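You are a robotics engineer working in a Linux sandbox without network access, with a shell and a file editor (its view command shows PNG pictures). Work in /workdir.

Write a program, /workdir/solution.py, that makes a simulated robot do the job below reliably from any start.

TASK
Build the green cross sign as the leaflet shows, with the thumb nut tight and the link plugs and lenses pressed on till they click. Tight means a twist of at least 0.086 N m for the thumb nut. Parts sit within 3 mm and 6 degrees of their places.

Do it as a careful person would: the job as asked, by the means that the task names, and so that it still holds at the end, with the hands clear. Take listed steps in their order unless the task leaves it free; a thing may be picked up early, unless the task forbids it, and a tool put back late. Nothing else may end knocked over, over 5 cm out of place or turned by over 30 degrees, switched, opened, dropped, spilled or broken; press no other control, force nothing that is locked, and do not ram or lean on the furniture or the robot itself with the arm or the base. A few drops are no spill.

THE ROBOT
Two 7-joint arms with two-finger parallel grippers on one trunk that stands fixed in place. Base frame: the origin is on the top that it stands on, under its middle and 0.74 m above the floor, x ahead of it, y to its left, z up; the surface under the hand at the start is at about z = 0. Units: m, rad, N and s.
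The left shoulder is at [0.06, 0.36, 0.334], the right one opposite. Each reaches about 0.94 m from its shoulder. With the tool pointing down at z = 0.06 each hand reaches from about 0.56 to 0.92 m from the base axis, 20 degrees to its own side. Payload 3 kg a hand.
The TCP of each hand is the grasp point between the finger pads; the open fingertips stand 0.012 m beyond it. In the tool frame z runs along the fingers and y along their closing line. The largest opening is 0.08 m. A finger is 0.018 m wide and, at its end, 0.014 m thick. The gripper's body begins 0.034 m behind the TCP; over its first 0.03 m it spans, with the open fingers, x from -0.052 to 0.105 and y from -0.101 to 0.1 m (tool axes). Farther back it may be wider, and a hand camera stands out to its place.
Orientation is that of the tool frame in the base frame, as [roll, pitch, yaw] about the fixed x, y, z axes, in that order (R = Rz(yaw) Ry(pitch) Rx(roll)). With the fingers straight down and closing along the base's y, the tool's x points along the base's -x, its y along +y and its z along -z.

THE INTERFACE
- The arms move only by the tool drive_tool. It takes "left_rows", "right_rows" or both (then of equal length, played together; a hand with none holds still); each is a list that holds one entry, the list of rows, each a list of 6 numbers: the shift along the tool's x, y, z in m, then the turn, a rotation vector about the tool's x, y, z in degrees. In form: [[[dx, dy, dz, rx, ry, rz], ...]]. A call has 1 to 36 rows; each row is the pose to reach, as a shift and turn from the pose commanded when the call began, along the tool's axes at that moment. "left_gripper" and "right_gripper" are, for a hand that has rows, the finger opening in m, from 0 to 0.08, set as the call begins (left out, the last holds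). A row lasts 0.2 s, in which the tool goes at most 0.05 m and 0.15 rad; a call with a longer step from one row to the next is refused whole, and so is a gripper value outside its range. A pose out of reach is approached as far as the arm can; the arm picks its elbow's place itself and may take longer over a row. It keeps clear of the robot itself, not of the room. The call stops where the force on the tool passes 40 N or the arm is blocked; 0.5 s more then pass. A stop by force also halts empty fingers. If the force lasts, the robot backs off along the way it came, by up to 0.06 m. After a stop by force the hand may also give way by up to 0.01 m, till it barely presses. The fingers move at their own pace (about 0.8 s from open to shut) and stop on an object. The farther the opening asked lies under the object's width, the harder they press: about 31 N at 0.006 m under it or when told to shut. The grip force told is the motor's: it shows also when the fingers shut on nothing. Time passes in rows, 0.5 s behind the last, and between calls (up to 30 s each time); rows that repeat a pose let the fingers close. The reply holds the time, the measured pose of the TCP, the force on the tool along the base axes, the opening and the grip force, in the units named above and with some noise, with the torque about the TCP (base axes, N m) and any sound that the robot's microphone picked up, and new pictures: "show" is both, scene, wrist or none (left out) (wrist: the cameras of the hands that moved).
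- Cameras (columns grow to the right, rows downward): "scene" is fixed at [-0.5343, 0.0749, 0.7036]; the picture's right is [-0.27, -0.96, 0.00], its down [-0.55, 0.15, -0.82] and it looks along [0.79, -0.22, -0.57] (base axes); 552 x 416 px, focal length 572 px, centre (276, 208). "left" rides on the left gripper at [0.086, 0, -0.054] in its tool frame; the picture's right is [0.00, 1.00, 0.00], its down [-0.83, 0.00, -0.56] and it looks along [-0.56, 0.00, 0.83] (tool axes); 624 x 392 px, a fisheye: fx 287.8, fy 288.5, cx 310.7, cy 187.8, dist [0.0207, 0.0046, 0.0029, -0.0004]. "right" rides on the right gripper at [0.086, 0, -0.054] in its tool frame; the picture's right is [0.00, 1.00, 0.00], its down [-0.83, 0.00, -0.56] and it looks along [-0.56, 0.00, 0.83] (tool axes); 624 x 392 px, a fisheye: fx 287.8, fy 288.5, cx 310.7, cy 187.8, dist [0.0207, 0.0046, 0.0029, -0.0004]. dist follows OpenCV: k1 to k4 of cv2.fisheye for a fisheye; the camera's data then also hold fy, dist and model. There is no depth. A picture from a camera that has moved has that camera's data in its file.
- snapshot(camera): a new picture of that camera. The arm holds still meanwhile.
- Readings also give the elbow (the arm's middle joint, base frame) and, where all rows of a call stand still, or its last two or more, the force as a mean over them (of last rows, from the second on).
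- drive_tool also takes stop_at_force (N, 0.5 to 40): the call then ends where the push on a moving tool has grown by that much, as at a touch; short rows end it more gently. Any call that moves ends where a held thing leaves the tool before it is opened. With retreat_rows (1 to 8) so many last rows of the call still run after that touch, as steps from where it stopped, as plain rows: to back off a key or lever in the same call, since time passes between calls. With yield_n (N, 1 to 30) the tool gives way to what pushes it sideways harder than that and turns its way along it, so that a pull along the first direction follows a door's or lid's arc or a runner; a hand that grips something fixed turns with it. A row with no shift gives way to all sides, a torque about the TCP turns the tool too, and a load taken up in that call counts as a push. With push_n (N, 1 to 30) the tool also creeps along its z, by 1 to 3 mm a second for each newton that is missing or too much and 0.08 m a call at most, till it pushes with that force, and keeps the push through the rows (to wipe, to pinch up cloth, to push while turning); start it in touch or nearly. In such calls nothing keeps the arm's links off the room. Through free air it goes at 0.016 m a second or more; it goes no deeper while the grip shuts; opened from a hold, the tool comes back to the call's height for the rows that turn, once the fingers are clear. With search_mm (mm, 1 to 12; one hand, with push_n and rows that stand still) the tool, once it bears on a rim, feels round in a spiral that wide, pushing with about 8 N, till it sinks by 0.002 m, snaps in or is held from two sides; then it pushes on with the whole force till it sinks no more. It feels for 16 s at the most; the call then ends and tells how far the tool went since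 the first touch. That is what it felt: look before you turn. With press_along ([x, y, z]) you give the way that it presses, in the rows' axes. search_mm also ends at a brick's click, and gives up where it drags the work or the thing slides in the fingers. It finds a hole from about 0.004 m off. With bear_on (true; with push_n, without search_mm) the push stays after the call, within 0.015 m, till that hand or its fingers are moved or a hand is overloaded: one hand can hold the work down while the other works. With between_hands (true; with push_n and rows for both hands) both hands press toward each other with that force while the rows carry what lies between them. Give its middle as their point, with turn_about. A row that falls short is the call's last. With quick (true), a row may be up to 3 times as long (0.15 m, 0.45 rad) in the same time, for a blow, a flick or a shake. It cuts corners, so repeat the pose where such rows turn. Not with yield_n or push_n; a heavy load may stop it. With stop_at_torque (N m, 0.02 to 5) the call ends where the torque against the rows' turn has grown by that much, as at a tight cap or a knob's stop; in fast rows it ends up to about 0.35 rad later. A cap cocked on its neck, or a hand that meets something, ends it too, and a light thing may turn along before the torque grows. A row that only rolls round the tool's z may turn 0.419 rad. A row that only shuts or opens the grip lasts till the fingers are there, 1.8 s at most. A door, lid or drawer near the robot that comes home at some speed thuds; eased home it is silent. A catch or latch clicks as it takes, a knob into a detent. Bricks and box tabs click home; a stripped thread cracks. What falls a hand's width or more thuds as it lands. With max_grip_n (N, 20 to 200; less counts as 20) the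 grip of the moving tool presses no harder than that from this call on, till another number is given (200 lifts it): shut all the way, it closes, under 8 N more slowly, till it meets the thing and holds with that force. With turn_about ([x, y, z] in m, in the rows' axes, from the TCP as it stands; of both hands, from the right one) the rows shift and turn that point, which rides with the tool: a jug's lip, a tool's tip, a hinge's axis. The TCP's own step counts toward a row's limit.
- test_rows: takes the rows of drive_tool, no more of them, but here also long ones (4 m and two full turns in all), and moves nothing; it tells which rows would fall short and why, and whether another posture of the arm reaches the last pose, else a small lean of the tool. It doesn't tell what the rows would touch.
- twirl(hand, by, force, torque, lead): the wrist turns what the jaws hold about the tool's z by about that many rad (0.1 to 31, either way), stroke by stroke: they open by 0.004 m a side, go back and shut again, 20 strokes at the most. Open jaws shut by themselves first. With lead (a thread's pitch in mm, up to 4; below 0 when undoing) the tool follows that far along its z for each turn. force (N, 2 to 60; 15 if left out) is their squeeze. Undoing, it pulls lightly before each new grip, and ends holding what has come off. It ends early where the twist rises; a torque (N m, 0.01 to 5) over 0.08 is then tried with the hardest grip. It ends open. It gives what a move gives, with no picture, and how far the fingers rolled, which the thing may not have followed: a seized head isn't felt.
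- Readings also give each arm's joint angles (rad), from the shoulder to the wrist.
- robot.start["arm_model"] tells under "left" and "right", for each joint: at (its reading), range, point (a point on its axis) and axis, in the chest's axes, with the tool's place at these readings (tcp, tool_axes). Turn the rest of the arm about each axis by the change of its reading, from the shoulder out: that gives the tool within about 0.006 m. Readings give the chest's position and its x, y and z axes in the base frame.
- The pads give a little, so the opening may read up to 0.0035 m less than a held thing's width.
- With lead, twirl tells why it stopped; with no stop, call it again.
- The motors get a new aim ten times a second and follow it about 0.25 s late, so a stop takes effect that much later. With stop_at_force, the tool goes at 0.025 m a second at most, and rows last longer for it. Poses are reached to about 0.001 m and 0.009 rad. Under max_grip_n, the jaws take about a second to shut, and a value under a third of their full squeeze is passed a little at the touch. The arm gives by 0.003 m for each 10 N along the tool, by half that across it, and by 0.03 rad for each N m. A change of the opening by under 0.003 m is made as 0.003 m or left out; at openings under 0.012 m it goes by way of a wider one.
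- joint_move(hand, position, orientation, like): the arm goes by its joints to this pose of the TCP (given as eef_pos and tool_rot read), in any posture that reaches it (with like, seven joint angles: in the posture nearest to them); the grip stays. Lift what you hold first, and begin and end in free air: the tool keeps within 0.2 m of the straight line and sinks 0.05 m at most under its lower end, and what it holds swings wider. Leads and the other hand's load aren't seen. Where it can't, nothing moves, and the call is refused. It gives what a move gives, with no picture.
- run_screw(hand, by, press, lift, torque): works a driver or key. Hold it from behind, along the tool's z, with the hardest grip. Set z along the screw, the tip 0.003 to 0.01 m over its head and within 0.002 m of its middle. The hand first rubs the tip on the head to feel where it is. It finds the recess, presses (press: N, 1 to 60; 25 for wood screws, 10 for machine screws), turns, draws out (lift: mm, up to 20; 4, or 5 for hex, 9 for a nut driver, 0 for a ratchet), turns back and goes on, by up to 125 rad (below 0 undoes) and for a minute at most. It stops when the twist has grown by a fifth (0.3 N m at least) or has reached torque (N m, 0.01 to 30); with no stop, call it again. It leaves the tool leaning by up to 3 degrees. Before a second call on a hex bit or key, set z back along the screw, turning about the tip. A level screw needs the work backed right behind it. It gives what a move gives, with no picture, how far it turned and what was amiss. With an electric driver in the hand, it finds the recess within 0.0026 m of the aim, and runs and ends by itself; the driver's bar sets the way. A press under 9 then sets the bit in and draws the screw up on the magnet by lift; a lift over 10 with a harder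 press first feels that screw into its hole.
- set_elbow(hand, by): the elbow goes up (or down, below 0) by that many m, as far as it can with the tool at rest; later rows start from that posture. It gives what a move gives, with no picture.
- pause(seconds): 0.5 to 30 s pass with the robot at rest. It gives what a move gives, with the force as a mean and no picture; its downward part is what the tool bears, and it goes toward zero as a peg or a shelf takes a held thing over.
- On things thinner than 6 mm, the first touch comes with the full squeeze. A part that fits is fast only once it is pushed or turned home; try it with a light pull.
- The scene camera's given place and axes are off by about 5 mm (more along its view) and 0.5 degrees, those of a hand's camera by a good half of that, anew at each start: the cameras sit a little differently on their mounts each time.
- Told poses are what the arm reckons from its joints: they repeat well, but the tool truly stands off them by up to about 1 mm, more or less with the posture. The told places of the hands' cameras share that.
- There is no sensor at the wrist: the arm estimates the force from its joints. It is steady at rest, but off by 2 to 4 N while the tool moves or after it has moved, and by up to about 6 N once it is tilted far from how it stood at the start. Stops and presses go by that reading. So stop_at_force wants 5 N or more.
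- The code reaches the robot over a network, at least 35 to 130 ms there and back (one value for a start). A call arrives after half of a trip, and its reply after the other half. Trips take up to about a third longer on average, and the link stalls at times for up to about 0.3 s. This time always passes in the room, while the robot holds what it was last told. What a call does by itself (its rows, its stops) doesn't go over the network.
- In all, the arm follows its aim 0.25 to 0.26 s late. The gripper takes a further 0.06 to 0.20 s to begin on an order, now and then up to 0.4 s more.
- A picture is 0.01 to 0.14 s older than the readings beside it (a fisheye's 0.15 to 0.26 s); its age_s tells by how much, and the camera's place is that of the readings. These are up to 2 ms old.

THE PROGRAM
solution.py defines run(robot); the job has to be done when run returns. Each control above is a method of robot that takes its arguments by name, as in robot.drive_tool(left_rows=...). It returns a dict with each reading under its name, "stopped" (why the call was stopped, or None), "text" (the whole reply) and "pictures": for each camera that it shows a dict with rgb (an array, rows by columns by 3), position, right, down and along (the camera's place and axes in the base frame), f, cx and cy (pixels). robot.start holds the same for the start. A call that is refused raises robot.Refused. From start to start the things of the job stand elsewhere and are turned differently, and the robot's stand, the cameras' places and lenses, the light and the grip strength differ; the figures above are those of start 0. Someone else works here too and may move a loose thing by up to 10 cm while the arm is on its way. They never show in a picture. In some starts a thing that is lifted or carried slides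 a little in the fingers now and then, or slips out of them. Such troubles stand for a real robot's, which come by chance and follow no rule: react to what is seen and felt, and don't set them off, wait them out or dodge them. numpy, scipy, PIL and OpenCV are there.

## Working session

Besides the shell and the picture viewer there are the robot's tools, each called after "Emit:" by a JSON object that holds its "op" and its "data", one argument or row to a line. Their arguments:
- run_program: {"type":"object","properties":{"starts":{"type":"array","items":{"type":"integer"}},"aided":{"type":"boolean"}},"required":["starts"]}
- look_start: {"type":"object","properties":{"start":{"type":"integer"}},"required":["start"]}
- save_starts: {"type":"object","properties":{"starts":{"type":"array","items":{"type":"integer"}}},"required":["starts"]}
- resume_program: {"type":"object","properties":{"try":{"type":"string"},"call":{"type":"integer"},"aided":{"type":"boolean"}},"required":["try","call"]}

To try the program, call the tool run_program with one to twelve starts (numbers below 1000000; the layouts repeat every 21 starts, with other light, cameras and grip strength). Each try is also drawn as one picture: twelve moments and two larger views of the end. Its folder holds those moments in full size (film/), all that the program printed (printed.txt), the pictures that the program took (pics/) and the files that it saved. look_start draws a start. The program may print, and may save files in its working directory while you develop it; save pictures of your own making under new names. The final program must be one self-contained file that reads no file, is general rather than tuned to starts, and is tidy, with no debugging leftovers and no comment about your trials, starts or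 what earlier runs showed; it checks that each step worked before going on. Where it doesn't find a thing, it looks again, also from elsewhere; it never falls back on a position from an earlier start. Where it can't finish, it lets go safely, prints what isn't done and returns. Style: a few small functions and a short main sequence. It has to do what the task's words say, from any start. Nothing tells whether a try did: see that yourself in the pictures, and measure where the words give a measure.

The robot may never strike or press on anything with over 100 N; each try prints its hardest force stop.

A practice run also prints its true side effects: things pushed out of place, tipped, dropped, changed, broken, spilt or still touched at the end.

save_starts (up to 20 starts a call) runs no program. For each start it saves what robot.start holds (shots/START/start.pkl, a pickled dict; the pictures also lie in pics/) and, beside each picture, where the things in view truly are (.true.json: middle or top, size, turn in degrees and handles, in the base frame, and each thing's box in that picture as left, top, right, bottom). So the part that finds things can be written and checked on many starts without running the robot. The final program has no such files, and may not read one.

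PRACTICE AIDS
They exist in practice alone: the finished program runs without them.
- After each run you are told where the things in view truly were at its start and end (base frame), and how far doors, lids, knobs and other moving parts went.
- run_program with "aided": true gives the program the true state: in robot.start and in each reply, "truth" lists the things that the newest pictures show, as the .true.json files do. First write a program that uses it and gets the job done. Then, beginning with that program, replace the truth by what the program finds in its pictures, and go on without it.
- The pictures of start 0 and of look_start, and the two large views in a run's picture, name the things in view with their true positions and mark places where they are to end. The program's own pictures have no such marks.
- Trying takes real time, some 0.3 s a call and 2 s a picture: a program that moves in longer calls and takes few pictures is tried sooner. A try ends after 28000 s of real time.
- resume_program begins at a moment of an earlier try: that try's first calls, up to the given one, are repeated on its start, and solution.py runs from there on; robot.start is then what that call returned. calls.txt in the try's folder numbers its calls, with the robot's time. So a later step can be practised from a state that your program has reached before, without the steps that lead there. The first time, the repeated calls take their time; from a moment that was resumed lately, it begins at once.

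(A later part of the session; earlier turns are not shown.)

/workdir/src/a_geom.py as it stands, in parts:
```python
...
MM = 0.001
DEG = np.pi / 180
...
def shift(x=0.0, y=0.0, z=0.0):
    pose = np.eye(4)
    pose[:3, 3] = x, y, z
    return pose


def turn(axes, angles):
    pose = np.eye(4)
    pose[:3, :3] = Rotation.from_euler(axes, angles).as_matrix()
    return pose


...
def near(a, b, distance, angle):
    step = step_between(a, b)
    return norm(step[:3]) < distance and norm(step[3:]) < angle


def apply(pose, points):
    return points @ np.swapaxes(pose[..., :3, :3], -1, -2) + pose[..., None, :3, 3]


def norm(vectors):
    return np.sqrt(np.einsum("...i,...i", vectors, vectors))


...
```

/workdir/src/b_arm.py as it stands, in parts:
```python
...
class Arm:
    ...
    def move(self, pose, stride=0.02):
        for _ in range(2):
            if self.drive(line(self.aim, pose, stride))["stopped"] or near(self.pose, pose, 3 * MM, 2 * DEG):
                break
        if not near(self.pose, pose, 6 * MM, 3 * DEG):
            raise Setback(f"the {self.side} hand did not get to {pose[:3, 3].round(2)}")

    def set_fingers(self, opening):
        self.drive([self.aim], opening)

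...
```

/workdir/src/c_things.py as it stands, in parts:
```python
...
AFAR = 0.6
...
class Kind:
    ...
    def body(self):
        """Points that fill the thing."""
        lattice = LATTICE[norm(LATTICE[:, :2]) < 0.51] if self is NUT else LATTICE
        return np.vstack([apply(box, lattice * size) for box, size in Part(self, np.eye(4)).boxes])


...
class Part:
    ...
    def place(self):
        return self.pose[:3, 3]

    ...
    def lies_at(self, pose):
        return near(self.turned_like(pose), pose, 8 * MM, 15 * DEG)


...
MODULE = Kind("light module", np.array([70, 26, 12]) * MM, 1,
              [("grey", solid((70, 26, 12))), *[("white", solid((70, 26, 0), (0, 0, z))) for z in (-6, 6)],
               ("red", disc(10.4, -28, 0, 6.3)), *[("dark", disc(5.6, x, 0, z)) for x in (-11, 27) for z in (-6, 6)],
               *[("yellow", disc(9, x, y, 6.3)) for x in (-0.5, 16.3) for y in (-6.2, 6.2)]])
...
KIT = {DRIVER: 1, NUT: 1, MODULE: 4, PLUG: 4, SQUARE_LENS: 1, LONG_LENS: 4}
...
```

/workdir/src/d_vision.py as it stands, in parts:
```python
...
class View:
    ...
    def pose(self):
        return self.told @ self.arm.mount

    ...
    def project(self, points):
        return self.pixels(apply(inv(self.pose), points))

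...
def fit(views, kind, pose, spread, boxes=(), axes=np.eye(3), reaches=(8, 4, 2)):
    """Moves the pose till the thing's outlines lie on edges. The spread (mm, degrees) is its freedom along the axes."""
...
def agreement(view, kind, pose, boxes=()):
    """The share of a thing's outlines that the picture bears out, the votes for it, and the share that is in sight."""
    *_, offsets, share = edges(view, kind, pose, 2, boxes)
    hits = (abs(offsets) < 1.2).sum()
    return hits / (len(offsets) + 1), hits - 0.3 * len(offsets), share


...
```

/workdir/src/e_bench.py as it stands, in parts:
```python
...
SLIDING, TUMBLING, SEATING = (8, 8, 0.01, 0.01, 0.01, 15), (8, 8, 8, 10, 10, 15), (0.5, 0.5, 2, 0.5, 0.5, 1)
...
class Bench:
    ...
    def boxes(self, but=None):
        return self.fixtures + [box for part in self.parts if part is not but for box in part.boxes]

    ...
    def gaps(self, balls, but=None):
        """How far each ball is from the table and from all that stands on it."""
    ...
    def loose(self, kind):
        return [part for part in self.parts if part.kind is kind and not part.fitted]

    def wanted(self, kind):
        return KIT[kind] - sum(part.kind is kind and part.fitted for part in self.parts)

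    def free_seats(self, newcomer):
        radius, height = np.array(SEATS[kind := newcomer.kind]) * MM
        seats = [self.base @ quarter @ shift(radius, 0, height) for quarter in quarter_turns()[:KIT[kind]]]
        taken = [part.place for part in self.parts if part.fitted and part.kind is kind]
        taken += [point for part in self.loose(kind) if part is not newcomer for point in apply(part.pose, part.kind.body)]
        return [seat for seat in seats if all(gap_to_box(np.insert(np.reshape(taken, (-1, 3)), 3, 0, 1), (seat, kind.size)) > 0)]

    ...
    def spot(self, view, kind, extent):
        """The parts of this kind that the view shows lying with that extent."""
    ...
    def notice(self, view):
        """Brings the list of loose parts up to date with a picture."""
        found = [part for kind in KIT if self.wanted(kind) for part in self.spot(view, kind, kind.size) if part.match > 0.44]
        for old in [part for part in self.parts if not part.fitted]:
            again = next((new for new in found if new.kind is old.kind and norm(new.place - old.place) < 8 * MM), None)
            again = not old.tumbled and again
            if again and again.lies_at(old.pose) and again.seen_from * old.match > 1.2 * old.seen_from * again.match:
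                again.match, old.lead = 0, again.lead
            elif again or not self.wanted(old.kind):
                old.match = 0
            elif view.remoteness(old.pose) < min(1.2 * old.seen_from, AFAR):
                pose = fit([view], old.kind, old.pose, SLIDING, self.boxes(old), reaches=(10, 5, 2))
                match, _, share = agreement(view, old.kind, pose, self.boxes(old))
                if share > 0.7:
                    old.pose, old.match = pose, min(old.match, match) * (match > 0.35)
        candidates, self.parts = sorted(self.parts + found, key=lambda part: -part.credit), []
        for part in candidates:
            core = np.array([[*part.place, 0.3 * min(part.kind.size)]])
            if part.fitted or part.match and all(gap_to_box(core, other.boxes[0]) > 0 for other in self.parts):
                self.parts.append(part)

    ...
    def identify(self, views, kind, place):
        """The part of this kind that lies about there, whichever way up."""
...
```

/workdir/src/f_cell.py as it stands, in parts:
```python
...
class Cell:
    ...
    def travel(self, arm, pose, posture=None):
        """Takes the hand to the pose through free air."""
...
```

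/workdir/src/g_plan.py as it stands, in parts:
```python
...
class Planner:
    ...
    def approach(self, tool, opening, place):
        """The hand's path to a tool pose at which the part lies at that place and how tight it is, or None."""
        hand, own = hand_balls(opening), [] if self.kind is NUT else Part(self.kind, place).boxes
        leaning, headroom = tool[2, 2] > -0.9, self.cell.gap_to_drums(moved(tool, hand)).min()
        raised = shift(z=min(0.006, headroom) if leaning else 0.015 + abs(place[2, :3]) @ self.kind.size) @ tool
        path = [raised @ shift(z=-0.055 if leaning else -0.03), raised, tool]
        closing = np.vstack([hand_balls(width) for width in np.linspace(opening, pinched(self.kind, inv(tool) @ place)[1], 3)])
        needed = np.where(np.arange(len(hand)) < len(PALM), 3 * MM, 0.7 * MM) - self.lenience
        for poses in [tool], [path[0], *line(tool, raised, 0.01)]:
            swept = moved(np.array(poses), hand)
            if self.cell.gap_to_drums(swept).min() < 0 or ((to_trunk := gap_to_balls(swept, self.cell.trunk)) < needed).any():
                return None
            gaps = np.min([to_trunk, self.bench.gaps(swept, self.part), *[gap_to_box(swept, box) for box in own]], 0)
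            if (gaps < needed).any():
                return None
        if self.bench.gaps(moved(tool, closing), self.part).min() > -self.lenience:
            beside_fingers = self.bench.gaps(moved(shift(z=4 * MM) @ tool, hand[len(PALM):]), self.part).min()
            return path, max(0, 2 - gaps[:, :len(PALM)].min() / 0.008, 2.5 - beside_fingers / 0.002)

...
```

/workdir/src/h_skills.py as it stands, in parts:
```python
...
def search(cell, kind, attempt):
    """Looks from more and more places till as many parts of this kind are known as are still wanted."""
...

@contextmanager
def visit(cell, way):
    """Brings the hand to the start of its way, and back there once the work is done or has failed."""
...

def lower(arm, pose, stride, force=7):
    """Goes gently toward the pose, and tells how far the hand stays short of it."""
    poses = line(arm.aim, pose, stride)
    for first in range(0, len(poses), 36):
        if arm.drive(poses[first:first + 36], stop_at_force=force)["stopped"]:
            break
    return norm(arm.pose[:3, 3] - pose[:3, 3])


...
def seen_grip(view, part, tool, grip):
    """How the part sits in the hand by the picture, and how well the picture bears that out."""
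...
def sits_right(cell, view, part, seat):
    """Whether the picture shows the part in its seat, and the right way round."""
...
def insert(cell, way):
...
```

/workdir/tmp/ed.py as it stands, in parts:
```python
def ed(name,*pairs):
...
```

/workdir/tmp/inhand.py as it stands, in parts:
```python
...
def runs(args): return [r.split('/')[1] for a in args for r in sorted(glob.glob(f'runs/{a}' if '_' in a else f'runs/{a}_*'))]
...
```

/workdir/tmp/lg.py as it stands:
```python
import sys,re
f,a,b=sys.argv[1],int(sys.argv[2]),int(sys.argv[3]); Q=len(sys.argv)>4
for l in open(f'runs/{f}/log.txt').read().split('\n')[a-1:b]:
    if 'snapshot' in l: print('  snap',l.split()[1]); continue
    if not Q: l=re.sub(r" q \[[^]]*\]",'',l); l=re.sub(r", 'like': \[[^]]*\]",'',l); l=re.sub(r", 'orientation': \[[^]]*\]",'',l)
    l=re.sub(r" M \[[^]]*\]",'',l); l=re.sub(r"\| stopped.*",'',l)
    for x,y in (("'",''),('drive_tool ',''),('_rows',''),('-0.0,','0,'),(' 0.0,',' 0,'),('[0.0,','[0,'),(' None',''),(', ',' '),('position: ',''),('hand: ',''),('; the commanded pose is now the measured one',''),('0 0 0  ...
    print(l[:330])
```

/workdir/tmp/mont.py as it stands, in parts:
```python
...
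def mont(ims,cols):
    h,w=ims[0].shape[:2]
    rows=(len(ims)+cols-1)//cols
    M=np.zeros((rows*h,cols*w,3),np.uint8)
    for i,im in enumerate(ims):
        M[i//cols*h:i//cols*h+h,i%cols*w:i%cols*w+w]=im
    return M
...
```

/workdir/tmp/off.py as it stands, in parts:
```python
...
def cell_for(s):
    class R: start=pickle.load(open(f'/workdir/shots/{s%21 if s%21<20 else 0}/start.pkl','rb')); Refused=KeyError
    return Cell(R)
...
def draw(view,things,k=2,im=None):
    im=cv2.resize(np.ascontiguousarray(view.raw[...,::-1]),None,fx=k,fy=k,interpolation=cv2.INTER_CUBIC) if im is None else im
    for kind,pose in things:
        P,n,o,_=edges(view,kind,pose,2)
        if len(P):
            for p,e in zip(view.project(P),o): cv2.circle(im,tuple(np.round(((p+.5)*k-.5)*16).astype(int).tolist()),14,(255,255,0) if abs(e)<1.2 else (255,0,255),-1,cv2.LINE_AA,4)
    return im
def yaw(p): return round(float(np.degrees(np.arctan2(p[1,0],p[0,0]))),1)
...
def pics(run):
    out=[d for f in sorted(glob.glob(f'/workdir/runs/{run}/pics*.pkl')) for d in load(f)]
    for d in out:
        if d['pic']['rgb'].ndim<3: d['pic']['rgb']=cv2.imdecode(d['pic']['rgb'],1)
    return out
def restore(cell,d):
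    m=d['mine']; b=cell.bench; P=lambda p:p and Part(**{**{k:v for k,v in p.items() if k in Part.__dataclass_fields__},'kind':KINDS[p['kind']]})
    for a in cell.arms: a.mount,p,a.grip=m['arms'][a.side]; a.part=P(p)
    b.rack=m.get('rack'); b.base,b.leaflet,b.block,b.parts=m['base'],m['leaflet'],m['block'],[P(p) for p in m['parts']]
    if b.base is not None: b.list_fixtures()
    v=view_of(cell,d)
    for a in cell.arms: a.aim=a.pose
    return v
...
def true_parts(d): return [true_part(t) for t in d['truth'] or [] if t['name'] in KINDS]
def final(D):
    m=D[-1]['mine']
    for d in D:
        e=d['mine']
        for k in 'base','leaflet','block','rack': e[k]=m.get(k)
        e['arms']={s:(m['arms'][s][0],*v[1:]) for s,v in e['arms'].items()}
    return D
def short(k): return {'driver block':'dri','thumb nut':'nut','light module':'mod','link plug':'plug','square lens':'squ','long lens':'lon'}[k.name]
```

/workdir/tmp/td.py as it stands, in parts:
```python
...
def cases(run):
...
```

```bash
cd /workdir && python3 tmp/lg.py 027_start27 453 464 | cut -c1-200; python3 tmp/lg.py 027_start27 486 495 | cut -c1-200; python3 tmp/lg.py 027_start27 771 792 | cut -c1-200; python3 tmp/tl.py 027_start27 440 792 mod | cut -c1-170 | grep -v look_f
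```

```text
# 402 822.1 {left: [still 1] left_gripper: 0.04} -> [0.2194 -0.0388 0.1698] F [0.9 -0.5 -0.1] w 0.0399 0.0  cpu9.6
# 403 824.5 joint_move {left [0.218 -0.002 0.094]} -> [0.2173 -0.0022 0.0941] F [0.9 1.3 0.1] w 0.0399 0.1  cpu0.5
# 404 826.3 joint_move {left [0.206 -0.019 0.097]} -> [0.2062 -0.0192 0.0972] F [-1.0 -1.5 0.9] w 0.0399 0.1  
# 405 827.7 joint_move {left [0.243 0 0.071]} -> [0.2432 -0.0006 0.0703] F [1.3 -0.8 -1.0] w 0.0399 0.1  
# 406 828.5 {left: [still 1]} -> [0.2431 -0.0006 0.0704] F [1.2 -0.9 -1.0] w 0.0399 0.0  
  snap 407
>> seen light module [2.4 -0.9 0 0 0 -0.1] 0.788 451.6
# 408 831.6 {left: [-0.0024 -0.0009 0.03 0.0001 -0.0005 0.1001 7] stop_at_force: 7} -> [0.2425 0.0019 0.0408] F [1.4 -0.4 1.1] w 0.0399 0.0  cpu1.0
# 409 833.5 {left: [0 0 0.027 0 0 0 7] stop_at_force: 7} -> [0.2421 0.002 0.0242] F [2.6 -1.7 2.9] w 0.0399 0.1 stopped in row 6 (left hand): the force on the tool changed by as much as was asked; the
# 410 834.6 {left: [-0.0001 -0.0001 -0.0163 0 0 0 2]} -> [0.2426 0.0023 0.0405] F [1.6 -3.1 0.0] w 0.0399 0.0  
# 411 835.8 {left: [-0.0001 -0.0004 -0.03 -0.3199 0.287 0.2169 3]} -> [0.242 0.0022 0.0709] F [1.0 1.3 1.2] w 0.0399 0.0  
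>> SETBACK the fingers met something on their way to the light module
# 432 882.1 joint_move {left [0.237 -0.036 0.101]} -> [0.2377 -0.0354 0.1012] F [-0.5 -0.5 -0.1] w 0.0399 0.1  
# 433 883.6 joint_move {left [0.241 0.002 0.07]} -> [0.2415 0.0026 0.0702] F [0.5 -1.0 1.1] w 0.0399 0.2  
# 434 884.5 {left: [still 1]} -> [0.2416 0.0024 0.0703] F [0.5 -1.0 1.2] w 0.0399 0.2  
  snap 435
>> seen light module [0.8 0.3 0 0 0 0.2] 0.8326 93.725
# 436 887.8 {left: [0.0008 -0.0003 0.03 0 0.0002 -0.1689 7] stop_at_force: 7} -> [0.241 0.0028 0.0404] F [0.3 -1.4 0.5] w 0.0399 0.0  cpu1.1
# 437 889.7 {left: [0 0 0.027 0 0 0 7] stop_at_force: 7} -> [0.2408 0.0023 0.0243] F [0.5 0.6 2.0] w 0.0399 0.1 stopped in row 6 (left hand): the force on the tool changed by as much as was asked; the
# 438 890.7 {left: [0.0001 0 -0.0162 0 0 0 2]} -> [0.2405 0.003 0.0401] F [1.4 0.2 0.8] w 0.0399 0.1  
# 439 892.1 {left: [0.0006 0.0001 -0.03 0.0915 -0.229 -0.1143 3]} -> [0.24 0.003 0.0705] F [0.6 -0.4 -1.4] w 0.0399 0.0  
>> SETBACK the fingers met something on their way to the light module
# 685 1285.7 {left: [still 1] left_gripper: 0.04} -> [0.2294 -0.1261 0.1697] F [-0.7 0.2 0.8] w 0.0399 0.2  cpu12.0
# 686 1287.9 joint_move {left [0.233 -0.173 0.082]} -> [0.2325 -0.173 0.0827] F [0.4 -0.1 -0.1] w 0.0399 0.1  cpu0.2
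# 687 1288.7 {left: [still 1]} -> [0.233 -0.173 0.0828] F [0.2 -0.5 0.8] w 0.0399 0.0  
  snap 688
>> seen light module [0.9 0.5 0 0 0 0.1] 0.7879 93.8398
# 689 1292.2 {left: [0.0009 -0.0005 0.03 0.0016 -0.0002 -0.1213 7] stop_at_force: 7} -> [0.2334 -0.1717 0.052] F [0.6 -0.6 -0.8] w 0.0399 0.0  cpu1.3
# 690 1294.2 {left: [0 0 0.027 0 0 0 7] stop_at_force: 7} -> [0.2334 -0.1723 0.0255] F [0.5 -0.2 0.3] w 0.0399 0.0  
# 691 1295.5 {left: [still 1] left_gripper: 0.0} -> [0.2334 -0.1723 0.0256] F [0.4 -0.2 0.6] w 0.0254 29.4  
# 692 1296.4 {left: [still 1]} -> [0.2334 -0.1723 0.0256] F [0.4 0 1.0] w 0.0254 29.2  
  snap 693
# 694 1297.6 {left: [0 0 -0.027 0 0 0 2]} -> [0.2333 -0.1717 0.0527] F [0.9 -1.2 -0.1] w 0.0254 29.1  
# 695 1298.9 {left: [0 0 -0.03 0 0 0 3]} -> [0.2339 -0.1718 0.0825] F [1.8 -1.3 -1.8] w 0.0254 28.8  
# 696 1299.8 {left: [still 1]} -> [0.2336 -0.172 0.0823] F [1.4 -1.4 -1.7] w 0.0254 29.1  
  snap 697
>> grip light module [-0.4 0 -0.2 0 0.3 0.0] [0.72 0.0]
# 698 1305.1 joint_move {left [0.307 -0.223 0.092]} -> [0.3076 -0.2224 0.0923] F [-0.1 -0.5 -2.2] w 0.0254 29.1  cpu0.3
# 699 1305.9 {left: [still 1]} -> [0.3075 -0.2223 0.0922] F [-0.1 -0.5 -2.2] w 0.0254 29.2  
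  snap 700
>> grip light module [0.6 0 0 0 -0.2 0.0] [0.58 0.0]
>> SETBACK there is less room round the light module than it seemed
# 701 1311.6 joint_move {left [0.233 -0.173 0.082]} -> [0.2333 -0.1725 0.0827] F [-0.1 0.5 -2.0] w 0.0254 28.4  cpu0.7
# 702 1312.5 {left: [still 1]} -> [0.2332 -0.1724 0.0826] F [0 0.5 -1.9] w 0.0254 29.1  
    452 found  [0.2273 -0.0702 0.006] [-0.0 -0.0 -1.0] 0.8169 27.945 True
407 find_a l [243, -1, 70] t0 T M (243, 0, 6, 129, '+z0') (259, 50, 6, -41, '+z0') (227, -70, 6, -122, '-z0')
    459 seen  [2.4 -0.9 0.0 -0.0 -0.0 -0.1] 0.788 451.6
    464 SETBACK the fingers met something on their way to the 
    483 found  [0.2413 0.0023 0.006] [-0.0 0.0 1.0] 0.8326 93.725 True
435 find_a l [242, 2, 70] t0 T M (228, -70, 6, -123, '-z0') (259, 51, 6, -41, '+z0') (241, 2, 6, 128, '+z0')
    490 seen  [0.8 0.3 -0.0 0.0 -0.0 0.2] 0.8326 93.725
    495 SETBACK the fingers met something on their way to the 
    514 found  [0.2415 0.0022 0.006] [-0.0 0.0 1.0] 0.7766 77.6249 True
468 find_a r [242, 2, 70] t0 T M (226, -69, 6, -123, '-z0') (257, 51, 6, -41, '+z0') (241, 2, 6, 128, '+z0')
    526 seen  [1.5 0.3 0.0 0.0 0.0 0.0] 0.7766 77.6249
473 pick_u r [241, 3, 14] t0 T M (226, -69, 6, -122, '-z0') (256, 52, 6, -41, '+z0') (240, 3, 6, 128, '+z0')
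477 check_ r [241, 4, 71] t0 T M (226, -69, 6, -122, '-z0') (256, 52, 6, -41, '+z0') (241, 4, 63, 128, '+z0')
    536 grip  [0.1 -0.0 0.1 -0.0 -0.2 0.1] [0.7 0.0]
482 check_ r [407, -222, 92] t0 T M (407, -222, 85, -45, '+z0')
    542 grip  [0.2 -0.0 -0.1 0.0 0.2 0.0] [0.59 0.0]
    545 short 0.0011
    546 home [0.8 -0.2 0.8 -0.2 -0.4 -0.1]
489 insert r [407, -223, 92] t0 T M (408, -223, 29, -45, '+z0')
    552 seated [0.2 -0.4 0.1 -0.0 0.0 -0.2] [0.62 0.0]
496 find_a r [256, 52, 71] t0 T M (256, 52, 6, -41, '+z0')
    560 seen  [1.9 0.3 0.0 0.0 0.0 -0.1] 0.8181 435.6
501 pick_u r [258, 51, 14] t0 T M (258, 51, 6, -41, '+z0')
505 check_ r [257, 50, 70] t0 T M (257, 50, 63, -41, '+z0')
    570 grip  [0.4 -0.0 0.3 -0.0 -0.2 0.0] [0.86 0.0]
510 check_ r [308, -123, 93] t0 T M (308, -123, 85, 135, '+z0')
    576 grip  [-0.1 0.0 0.1 0.0 0.1 0.0] [0.48 0.0]
    579 short 0.0006
    580 home [0.4 0.4 0.2 -0.0 -0.3 0.0]
517 insert r [308, -124, 93] t0 T M (307, -123, 28, 135, '+z0')
    586 seated [0.2 0.4 0.0 -0.0 0.1 -0.1] [0.55 0.0]
526 find_a r [218, -65, 70] t20 T M (228, -70, 6, -123, '-z0')
    596 seen  [-0.1 1.9 0.0 0.0 0.0 0.2] 0.7619 27.945
531 pick_u r [225, -69, 16] t20 T (227, -70, 6, -123, 180) M (226, -70, 6, -123, '-z0')
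535 check_ r [216, -63, 71] t20 T (218, -64, 61, -123, 180) M (217, -64, 61, -123, '-z0')
    606 grip  [-0.2 0.0 0.8 0.0 -0.4 -0.0] [0.44 0.0]
    609 FORCED 0.1364
    613 SETBACK a  slipped out of the fingers
    655 found  [0.1275 0.067 0.018] [0.0 0.0 -1.0] 0.755 27.6 True
585 find_a r [132, 77, 83] t20 T (128, 67, 18, -23, 180) M (127, 67, 18, -24, '-z0')
    660 seen  [0.1 -1.3 0.0 -0.0 -0.0 -0.3] 0.755 27.6
590 pick_u r [129, 69, 28] t20 T (128, 67, 18, -24, 180) M (129, 68, 18, -24, '-z0')
594 check_ r [132, 79, 83] t20 T (131, 77, 73, -24, 180) M (132, 78, 73, -24, '-z0')
    670 grip  [-0.1 -0.0 0.7 -0.0 -0.3 0.0] [0.52 0.0]
605 check_ r [299, -50, 180] t70 T (299, -40, 177, 0, 90) (308, -123, 28, 135, 0) M (299, -40, 178, 0, '-y0')
    682 grip  [0.0 0.0 0.1 0.0 0.1 0.0] [0.7 0.0]
607 hand_o l [300, 19, 178] t90 T (299, -40, 177, 0, 90) M
    685 passed [-0.4 -0.0 -0.5 -0.0 0.2 -0.1]
    701 FORCED 0.1505
    705 SETBACK a  slipped out of the fingers
    732 found  [0.1702 0.0074 0.006] [-0.0 0.0 1.0] 0.8151 75.21 True
657 find_a l [173, 3, 71] t0 T (170, 8, 6, -146, 0) M (170, 7, 6, -146, '+z0')
    739 seen  [-0.7 0.6 0.0 -0.0 -0.0 0.3] 0.8151 75.21
662 pick_u l [174, 3, 14] t0 T (170, 8, 6, -146, 0) M (171, 7, 6, -146, '+z0')
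666 check_ l [174, 3, 71] t0 T (170, 8, 63, -146, 0) M (171, 7, 63, -146, '+z0')
    749 grip  [-0.4 -0.0 0.7 -0.1 -0.2 0.0] [0.8 0.0]
    752 FORCED 0.083
    756 SETBACK a  slipped out of the fingers
    770 found  [0.2331 -0.173 0.018] [-0.0 0.0 1.0] 0.7879 93.8398 True
688 find_a l [233, -173, 83] t0 T (233, -173, 18, 45, 0) M (233, -173, 18, 45, '+z0')
    775 seen  [0.9 0.5 0.0 -0.0 0.0 0.1] 0.7879 93.8398
693 pick_u l [233, -172, 26] t0 T (233, -172, 18, 45, 0) M (234, -172, 18, 45, '+z0')
697 check_ l [234, -172, 82] t0 T (233, -172, 75, 45, 0) M (234, -172, 75, 45, '+z0')
    785 grip  [-0.4 -0.0 -0.2 -0.0 0.3 0.0] [0.72 0.0]
700 check_ l [308, -222, 92] t0 T (308, -222, 85, -135, 0) M (308, -222, 85, -135, '+z0')
    789 grip  [0.6 -0.0 0.0 -0.0 -0.2 0.0] [0.58 0.0]
    790 SETBACK there is less room round the  than it seemed
```

```bash
cd /workdir && cat tmp/inhand.py | head -20; time OMP_NUM_THREADS=1 python3 tmp/td.py 027
```

```text
from off import *
def runs(args): return [r.split('/')[1] for a in args for r in sorted(glob.glob(f'runs/{a}' if '_' in a else f'runs/{a}_*'))]
if __name__=='__main__':
  for run in runs(sys.argv[1:]):
    c=cell_for(int(run.split('start')[1])); print('==',run); g0={}
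    for d in [d for f in sorted(glob.glob(f'runs/{run}/pics*.pkl')) for d in load(f)]:
        for a in c.arms:
            _,p,g=d['mine']['arms'][a.side]
            if not p: g0.pop(a,None)
            if p and a.side==d['cam']:
                if d['tag'][-1]=='pick_up' or d['tag'][-2]=='pick_up' and d['tag'][-1]=='look' : g0.pop(a,None)
                g0.setdefault(a,g)
                a.read(d['state']); k=KINDS[p['kind']]; P=a.pose@g0[a]@shift(z=-.0045*(k is PLUG))
                t=min([t for t in d['truth'] or [] if t['name']==k.name],key=lambda t:norm(P[:3,3]-t['centre']),default=None)
                if not t: continue
                e=a.pose[:3,:3].T@(t['centre']-P[:3,3]); dt=t['tilt']-np.degrees(np.arccos(min(1,P[2,2])))
                if norm(e)>.0022 or abs(dt)>2: print(f"{d['n']}{short(k)} {d['tag'][-2]}",*mm(e),f"t{dt:.0f} y{(t['yaw']-yaw(P)+45)%90-45:.0f} g",*mm(g0[a][[0,2],3]),end=' | ')
    print()
63
67
mod 27_15/499 tr3/4 d1 v4 e1 t90/90 m0.41 l39 14s BAD
mod 27_33/392 tr3/4 d2 v4 e29 t180/55 m0.51 l4 9s BAD
mod 27_35/247 tr3/4 d1 v4 e15 t156/26 m0.47 l2 13s BAD
nut 27_40/344 tr-1/1 d13 v4 e1 t90/90 m0.71 l0 3s BAD
real	4m4.808s
user	7m41.211s
sys	0m0.650s
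```

```bash
cd /workdir && python3 tmp/tl.py 027_start15 555 750 mod | cut -c1-150; cp tmp/a.png tmp/b.png
```

```text
    555 FORCED 0.1406
    559 SETBACK a  slipped out of the fingers
499 look_f l [330, -201, 170] t0 T (376, -206, 35, 48, 90) M
503 look_f l [372, -243, 171] t0 T (376, -206, 35, 48, 90) M
507 look_f l [414, -201, 171] t0 T (376, -206, 35, 48, 90) (408, -122, 28, 45, 0) M
510 look_f l [372, -159, 170] t0 T (376, -206, 35, 48, 90) (309, -123, 28, 135, 0) (408, -122, 28, 45, 0) M
513 look_f l [372, -159, 250] t0 T (376, -206, 35, 48, 90) (309, -123, 28, 135, 0) (408, -122, 28, 45, 0) M
517 look_f l [500, 200, 330] t15 T M
522 look_f r [660, -301, 330] t15 T M
530 find_a r [65, 96, 57] t50 T (37, 59, 6, -16, 180) M (38, 59, 6, -16, '-z0')
    595 seen  [-0.6 0.9 -0.0 -0.0 -0.0 0.0] 0.6667 9.2
535 pick_u r [39, 61, 16] t50 T (37, 59, 6, -16, 180) M (37, 59, 6, -16, '-z0')
539 check_ r [65, 94, 58] t50 T (63, 92, 48, -16, 180) M (63, 92, 48, -16, '-z0')
    605 grip  [0.8 -0.1 -0.3 -0.3 -0.9 -0.5] [0.95 0.0]
    612 FORCED 0.1758
    616 SETBACK a  slipped out of the fingers
554 look_f r [329, -17, 170] t0 T M
557 look_f r [371, -59, 170] t0 T M
560 look_f r [414, -16, 170] t0 T M
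565 look_f r [371, 26, 170] t0 T M
570 look_f r [391, -26, 170] t0 T M
573 look_f r [434, -68, 170] t0 T M
577 look_f r [477, -26, 170] t0 T M
582 look_f r [434, 17, 169] t0 T M
    651 found  [0.4464 -0.0316 0.006] [-0.0 -0.0 -1.0] 0.6638 33.7083 True
592 find_a r [439, -40, 71] t20 T M (446, -32, 6, 139, '-z0')
    662 seen  [0.2 -0.6 0.0 -0.0 0.0 0.0] 0.5043 33.7083
597 pick_u r [446, -32, 16] t20 T (446, -31, 6, 139, 180) M (446, -32, 6, 139, '-z0')
601 check_ r [438, -41, 71] t20 T (439, -39, 61, 139, 180) M (439, -40, 61, 139, '-z0')
    672 grip  [-0.3 -0.0 0.5 -0.0 -0.2 0.0] [0.4 0.0]
    677 FORCED 0.1239
    681 SETBACK a  slipped out of the fingers
613 look_f r [392, -111, 170] t0 T (407, -123, 28, 45, 0) M
616 look_f r [435, -154, 170] t0 T (376, -206, 35, 48, 90) (407, -123, 28, 45, 0) M
619 look_f r [477, -112, 170] t0 T (407, -123, 28, 45, 0) (469, -81, 17, -165, 18) M
624 look_f r [434, -68, 170] t0 T (407, -123, 28, 45, 0) (469, -81, 17, -165, 18) M
634 look_f l [260, -277, 300] t0 T M
661 look_f l [326, -220, 170] t0 T (376, -206, 35, 48, 90) M
665 look_f l [369, -262, 170] t0 T (376, -206, 35, 48, 90) M
669 look_f l [411, -220, 170] t0 T (376, -206, 35, 48, 90) M
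672 look_f l [369, -177, 170] t0 T (376, -206, 35, 48, 90) (407, -123, 28, 45, 0) M
    746 found  [0.4024 -0.2432 0.0101] [0.0016 -0.0054 -1.0] 0.7354 0.1189 True
```

View /workdir/tmp/b.png

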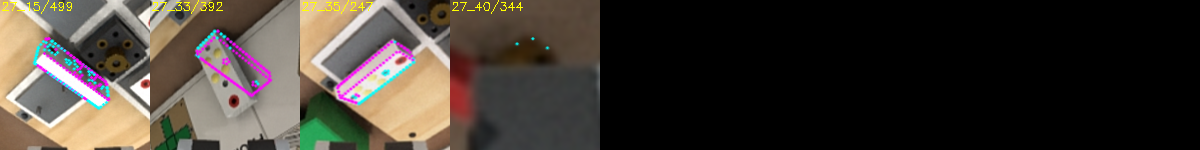

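```bash
cd /workdir/tmp && cat > e1.py <<'E'
from ed import ed
ed('e_bench.py',
"if part.fitted or part.match and all(", "if part.credit > 1 or part.match and all(")
ed('h_skills.py',
('@contextmanager\ndef visit','def lower('),
'''def retreat(way):
    arm = way.arm
    if arm.part is None and arm.width < way.opening - 2 * MM:
        arm.set_fingers(way.opening)
    for raised in way.path[1:-1]:
        arm.move(shift(z=max(0, raised[2, 3] - arm.aim[2, 3])) @ arm.aim, 0.015)
    arm.move(way.path[0], 0.015)


@contextmanager
def visit(cell, way):
    """Brings the hand to the start of its way, and back there once the work is done or has failed."""
    arm = way.arm
    try:
        if arm.part is None:
            arm.set_fingers(way.opening)
        cell.travel(arm, start := way.path[0], way.posture)
        try:
            yield
        finally:
            if not near(arm.aim, start, 5 * MM, 3 * DEG):
                retreat(way)
    except (Setback, cell.robot.Refused):
        cell.failures.append((arm, way.path[-1]))
        raise


''')
ed('g_plan.py',"2.5 - beside_fingers / 0.002)","min(0, beside_fingers / 0.002 - 2.5) ** 2)")
E
python3 e1.py; cd ..; cat tmp/lay.py; cat > tmp/tm.py <<'E'
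from td import *
import td
VAR=os.environ.get('V','')
_t=tints
def tints(rgb):
    t=_t(rgb); t['bright']=t['grey']*(-t['dark']-3.5); return t
import off; off.tints=tints
S=MODULE.shapes
if 'b' in VAR: S[1:3]=[('bright',s) for _,s in S[1:3]]
if 'n' in VAR: S[1:3]=[(None,s) for _,s in S[1:3]]
if 'o' in VAR:
    _e=off.edge_offsets
    off.edge_offsets=lambda v,t,*a:_e(v,None if t=='grey' else t,*a)
if __name__=='__main__':
    from multiprocessing import Pool
    R=sorted(sum(Pool(2).map(work,runs(sys.argv[1:]),1),[]),key=lambda r:r[1])
    M=[float(re.search(r' m([\d.]+) l',r[1])[1]) for r in R]
    print(VAR,sum(r[0] for r in R),len(R),np.round(np.percentile([m for m,r in zip(M,R) if r[0]],[0,10,50]),2),*[s+' BAD'*(not ok) for ok,s,_ in R if not ok or 'ALL' in os.environ],sep="\n ")
    if not all(r[0] for r in R): cv2.imwrite('tmp/a.png',mont([i for ok,_,i in R if not ok],8))
E
for v in x b; do V=$v K=mod OMP_NUM_THREADS=1 python3 tmp/tm.py 017 027; done
```

```text
from off import *
from truth import truth
import os
def layout(s):
    T={(x['name'],tuple(x['centre'])):x for x in truth(s)}
    if os.path.exists(f'runs/011_start{s}'):
        T={(x['name'],tuple(x['centre'])):x for d in load(f'runs/011_start{s}/pics.pkl') for x in d['truth']}
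    c=cell_for(s); b=c.bench; N={k.name:k for k in KIT}
    b.base=shift(.358,-.1725,.006)@turn('z',45*DEG); M=np.eye(4)
    if s==18: nb=shift(.3307,-.2752,.006); M=nb@inv(b.base); b.base=nb
    leaf=M@shift(.551,.021)@turn('z',-45*DEG); b.block=M@shift(.174,.082,.006)@turn('z',-45*DEG)
    for x in T.values():
        P=shift(*x['centre'])@turn('z',x['yaw']*DEG)
        if x['name']=='sign leaflet': leaf=shift(z=-x['centre'][2])@P
        if x['name']=='plug block': b.block=P
        if x['name'] in N:
            k=N[x['name']]
            if k is PLUG: P=P@turn('x',x['tilt']*DEG)@shift(z=.0045); P[2,3]=.006 if x['tilt'] else .018
            b.parts.append(Part(k,P))
    b.leaflet=leaf@shift(y=-.0965)@ON_ITS_STAND
    b.rack=M@shift(.6235,-.4315,.042)@turn('z',-135*DEG); b.list_fixtures()
    for a in c.arms: a.posture=c.rests[a]; a.pose=a.aim=PARKING[a.side]
    return c

def trial(s):
    c=layout(s); b=c.bench; out=[]; t0=time.time()
    for k,n in KIT.items():
        seats=[b.base@q@shift(SEATS[k][0]*MM,0,SEATS[k][1]*MM) for q in quarter_turns()[:n]]
        while seats:
            L=b.loose(k)
            if not L: b.parts+=[Part(k,x,fitted=True) for x in seats]; break
            t=time.time()
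            for len_,step in itertools.product((0,MM,2*MM),(Planner.taking,Planner.freeing)):
                if r:=cheapest((step(Planner(c,p,len_),p.pose) for p in L),3): break
            p=r.part if r else L[0]; P=Planner(c,p,MM)
            if not r: out.append(f'**FAIL {k.name} {mm(p.place[:2])} {yaw(p.pose)}**'); pose=seats[0]
            else:
                g=inv(r.path[-1])@p.pose; f=P.finishing(r.arm,g); how='' if isinstance(f,Reach) else 'p' if f else 'S'
                out.append(f'{k.name[:3]}:{r.arm.side[0].upper()}{how}{r.cost:.0f}'+'!'*round(len_/MM)+(f'({time.time()-t:.0f}s)' if time.time()-t>8 else ''))
                pose=f.path[-1]@g if how=='' else seats[0]
            i=np.argmin([norm(x[:3,3]-pose[:3,3]) for x in seats]); p.pose=seats.pop(i); p.fitted=True
    return f'{s} {time.time()-t0:.0f}s '+' '.join(o for o in out if '!' in o or '*' in o or '(' in o)
if __name__=='__main__':
    from multiprocessing import Pool
    for r in Pool(2).imap(trial,[int(a) for a in sys.argv[1:]] or range(20)): print(r,flush=True)
x
 37
 41
 [0.44 0.55 0.74]
 mod 17_9/97 tr-1/4 d9 v4 e0 t90/90 m0.62 l21 8s BAD
 mod 27_15/499 tr3/4 d1 v4 e1 t90/90 m0.41 l39 16s BAD
 mod 27_33/392 tr3/4 d2 v4 e29 t180/55 m0.51 l4 9s BAD
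 mod 27_35/247 tr3/4 d1 v4 e15 t156/26 m0.47 l2 15s BAD
b
 38
 41
 [0.45 0.65 0.8 ]
 mod 17_9/97 tr-1/4 d9 v4 e0 t90/90 m0.63 l22 9s BAD
 mod 27_33/392 tr3/4 d2 v4 e29 t180/55 m0.54 l9 9s BAD
 mod 27_35/247 tr3/4 d1 v4 e15 t157/26 m0.48 l3 14s BAD
```

```bash
cd /workdir; for v in bo no; do V=$v K=mod OMP_NUM_THREADS=1 python3 tmp/tm.py 017 027; done
```

```text
bo
 39
 41
 [0.64 0.7  0.84]
 mod 17_9/97 tr-1/4 d9 v4 e0 t90/90 m0.69 l21 8s BAD
 mod 27_35/247 tr3/4 d1 v4 e7 t155/26 m0.62 l3 14s BAD
no
 39
 41
 [0.63 0.73 0.84]
 mod 17_9/97 tr-1/4 d9 v4 e0 t90/90 m0.85 l22 8s BAD
 mod 27_35/247 tr3/4 d1 v4 e7 t155/26 m0.64 l3 13s BAD
```

```bash
cd /workdir; cat > tmp/x.py <<'E'
from tm import *
run='027_start35'; c=cell_for(35)
k,G,N=[x for x in cases(run) if x[1][0]['n']==247][0]
V=[restore(c,d) for d in G]; b=c.bench
f=b.identify(V,k,np.array([.408,-.2228,.06]))
ims=[]
for P in f.pose,fit(V,k,shift(.42,-.219,.033)@turn('xz',[-26*DEG,-45*DEG]),TUMBLING,b.boxes()):
    print(mm(P[:3,3]),P[2,:3],[np.round(agreement(v,k,P,b.boxes()),2) for v in V],b.gaps(np.insert(apply(P,k.body[::7]),3,0,1)).min())
    print([np.round(agreement(v,replace(k,shapes=k.shapes[:3]),P,b.boxes()),2) for v in V])
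    for v in V: ims.append(cv2.getRectSubPix(draw(v,[(k,P)],2.4),(280,260),tuple(map(float,(v.project(P[None,:3,3])[0]+.5)*2.4))))
cv2.imwrite('tmp/a.png',mont(ims,4))
E
V=bo OMP_NUM_THREADS=1 python3 tmp/x.py
```

```text
[425.0, -223.9, 32.3] [ 0.00261088 -0.42199612 -0.90659388] [array([ 0.59, 41.4 ,  1.  ]), array([ 0.64, 52.  ,  1.  ]), array([ 0.68, 64.9 ,  1.  ]), array([ 0.62, 50.9 ,  1.  ])] -3.2346598694660625e-05
[array([ 0.63, 44.4 ,  1.  ]), array([ 0.69, 55.  ,  1.  ]), array([ 0.74, 68.5 ,  1.  ]), array([ 0.67, 54.5 ,  1.  ])]
[420.5, -219.5, 32.3] [ 0.00274029 -0.4279353   0.90380522] [array([ 0.83, 96.7 ,  1.  ]), array([  0.84, 100.9 ,   1.  ]), array([  0.89, 127.8 ,   1.  ]), array([  0.96, 135.8 ,   1.  ])] 5.2733787839509896e-05
[array([ 0.78, 64.8 ,  1.  ]), array([ 0.78, 66.6 ,  1.  ]), array([ 0.86, 87.1 ,  1.  ]), array([ 0.95, 96.2 ,  1.  ])]
```

View /workdir/tmp/a.png

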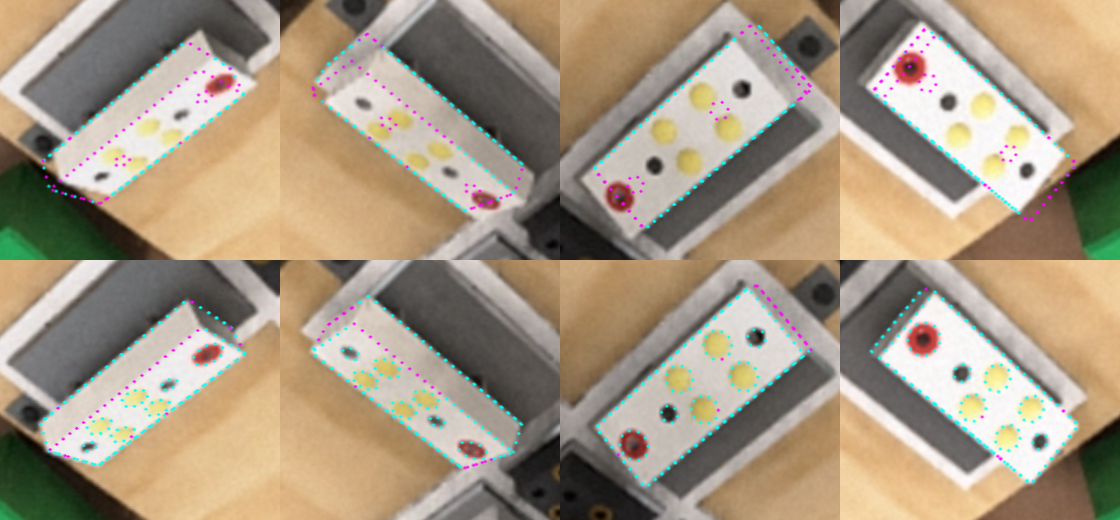

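```bash
cd /workdir; cat > tmp/reg.py <<'E'
from tm import *
import off
NOTES=[]
off.note=lambda *a: NOTES.append(a)
K=[k for k in KIT if short(k)==os.environ.get('K','mod')][0]
def job(run):
    c=cell_for(int(run.split('start')[1])); out=[]; b=c.bench
    for d in final(pics(run)):
        tag=d['tag']; v=restore(c,d); arm=v.arm; T=[t for t in true_parts(d) if t.kind is K]
        def err(P):
            t=min(T,key=lambda t:norm(t.place-P[:3,3]),default=None)
            return None if t is None or norm(t.place-P[:3,3])>.03 else (norm((t.place-P[:3,3])[:2])*1e3,abs(t.place[2]-P[2,3])*1e3,abs((yaw(t.pose)-yaw(P)+180)%360-180)*(t.tilt<30))
        if 'check_grip' in tag and arm.part.kind is K:
            g,m=seen_grip(v,arm.part,arm.pose,arm.grip); e=err(arm.pose@g)
            if e: out.append(('grip',run,d['n'],*e,m))
        elif 'find_again' in tag and any(norm((p.place-arm.pose[:3,3])[:2])<.07 for p in b.loose(K)):
            p=min(b.loose(K),key=lambda p:norm(p.place-arm.pose[:3,3])); p.seen_from=AFAR; P=p.pose; n0=len(b.loose(K)); b.notice(v)
            q=[q for q in b.loose(K) if q.lies_at(P)]
            e=err(q[0].pose if q else P)
            if e: out.append(('find',run,d['n'],*e,q[0].match if q else 0))
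        elif tag[-2:]==['insert','look'] or tag[-1]=='insert':
            p=b.parts[-1]
            if p.kind is K:
                seat=min(b.free_seats(p),key=lambda s:norm(s[:3,3]-p.place)); ok=sits_right(c,v,p,seat); s=NOTES[-1]
                out.append(('seat',run,d['n'],norm(s[1][:2])*1e3,not ok,abs(s[1][5])/DEG,s[2][0]))
                b.parts.remove(p)
                for e in b.free_seats(p):
                    if norm(e[:3,3]-seat[:3,3])>.01:
                        ok=sits_right(c,v,p,e); out.append(('empty',run,d['n'],0,ok,0,NOTES[-1][2][0]))
        if 'survey' in tag or 'find_again' in tag and b.wanted(K):
            known=[p for p in b.parts if p.kind is K] if 'survey' not in tag else None
            b.parts=[p for p in b.parts if p.fitted]
            for p in b.spot(v,K,K.size): out.append(('spot',run,d['n'],p.place,p.match,known and any(q.lies_at(p.pose) for q in known)))
        if 'find_again' in tag and not any(o[0]=='first' for o in out): out.append(('first',[p['pose'][:3,3] for p in d['mine']['parts'] if p['kind']==K.name and p['match']>.6]))
    F=[o for o in out if o[0]=='first'][0][1]
    return [o if o[0]!='spot' else ('true' if o[5] or any(norm(f-o[3])<.01 for f in F) else 'ghost' if all(norm(f-o[3])>.04 for f in F) else 'dup',o[1],o[2],0,0,0,o[4]) for o in out if o[0]!='first']
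if __name__=='__main__':
    from multiprocessing import Pool
    R=sum(Pool(2).map(job,runs(sys.argv[1:]),1),[])
    for w in 'grip','find','seat','empty','true','ghost':
        A=np.array([r[3:] for r in R if r[0]==w],float)
        if len(A): print(VAR,w,len(A),*[np.round(np.percentile(A[:,i],p),2).tolist() for i,p in enumerate([[50,95,100]]*3+[[0,5,50,95,100]])],(A[:,3]>.44).sum())
E
for v in x no; do V=$v OMP_NUM_THREADS=1 python3 tmp/reg.py 026 027; done
```

```text
x grip 208 [0.66, 1.75, 5.5] [0.33, 1.01, 3.92] [0.2, 0.66, 2.0] [0.25, 0.44, 0.66, 0.87, 0.95] 197
x find 122 [0.79, 1.6, 20.54] [0.0, 0.99, 1.53] [0.2, 0.5, 17.0] [0.0, 0.59, 0.81, 0.84, 0.87] 120
x seat 59 [0.53, 1.4, 1.6] [0.0, 0.0, 0.0] [0.1, 0.47, 1.22] [0.5, 0.55, 0.62, 0.7, 0.84] 59
x empty 93 [0.0, 0.0, 0.0] [0.0, 0.0, 0.0] [0.0, 0.0, 0.0] [0.0, 0.0, 0.03, 0.15, 0.26] 0
x true 500 [0.0, 0.0, 0.0] [0.0, 0.0, 0.0] [0.0, 0.0, 0.0] [0.12, 0.51, 0.74, 0.83, 0.87] 487
x ghost 1241 [0.0, 0.0, 0.0] [0.0, 0.0, 0.0] [0.0, 0.0, 0.0] [0.0, 0.09, 0.22, 0.43, 0.72] 50
no grip 208 [0.69, 1.74, 8.38] [0.31, 0.93, 3.53] [0.2, 0.66, 2.0] [0.46, 0.6, 0.84, 0.94, 1.0] 208
no find 122 [0.76, 1.63, 20.54] [0.0, 0.99, 1.53] [0.2, 0.5, 17.0] [0.0, 0.59, 0.82, 0.85, 0.87] 120
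no seat 59 [0.55, 1.43, 1.59] [0.0, 0.0, 0.0] [0.09, 0.52, 1.22] [0.85, 0.93, 0.99, 1.0, 1.0] 59
no empty 93 [0.0, 0.0, 0.0] [0.0, 0.0, 0.0] [0.0, 0.0, 0.0] [0.0, 0.0, 0.03, 0.11, 0.26] 0
no true 507 [0.0, 0.0, 0.0] [0.0, 0.0, 0.0] [0.0, 0.0, 0.0] [0.14, 0.5, 0.75, 0.85, 0.87] 493
no ghost 1242 [0.0, 0.0, 0.0] [0.0, 0.0, 0.0] [0.0, 0.0, 0.0] [0.0, 0.12, 0.26, 0.45, 0.74] 74
```

```bash
cd /workdir; cat > tmp/x.py <<'E'
from tm import *
def job(run):
    c=cell_for(int(run.split('start')[1])); out=[]; b=c.bench; D=final(pics(run))
    F=[p['pose'] for d in D for p in d['mine']['parts'] if p['kind']==MODULE.name and p['match']>.7]
    for d in D:
        if 'survey' in d['tag'] or 'find_again' in d['tag']:
            v=restore(c,d)
            if not b.wanted(MODULE): break
            b.parts=[p for p in b.parts if p.fitted]
            for p in b.spot(v,MODULE,MODULE.size):
                if p.match>.44: out.append((min(norm(f[:3,3]-p.place) for f in F)<.01,p.match,p.lead))
    return out
from multiprocessing import Pool
A=np.array(sum(Pool(2).map(job,runs(sys.argv[1:]),1),[]))
for t in 1,0:
    B=A[A[:,0]==t]; print(t,len(B),np.percentile(B[:,1],[0,5,50,95,100]).round(2),np.percentile(B[:,2],[0,2,5,25,50,75,95,100]).round(1))
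E
V=no OMP_NUM_THREADS=1 python3 tmp/x.py 025 026
```

```text
1 410 [0.46 0.6  0.75 0.85 0.87] [ 0.2  4.   8.3 18.8 25.3 58.7 77.3 97.4]
0 107 [0.44 0.45 0.57 0.83 0.85] [ 0.   0.   0.   0.9  8.2 20.5 74.1 78. ]
```

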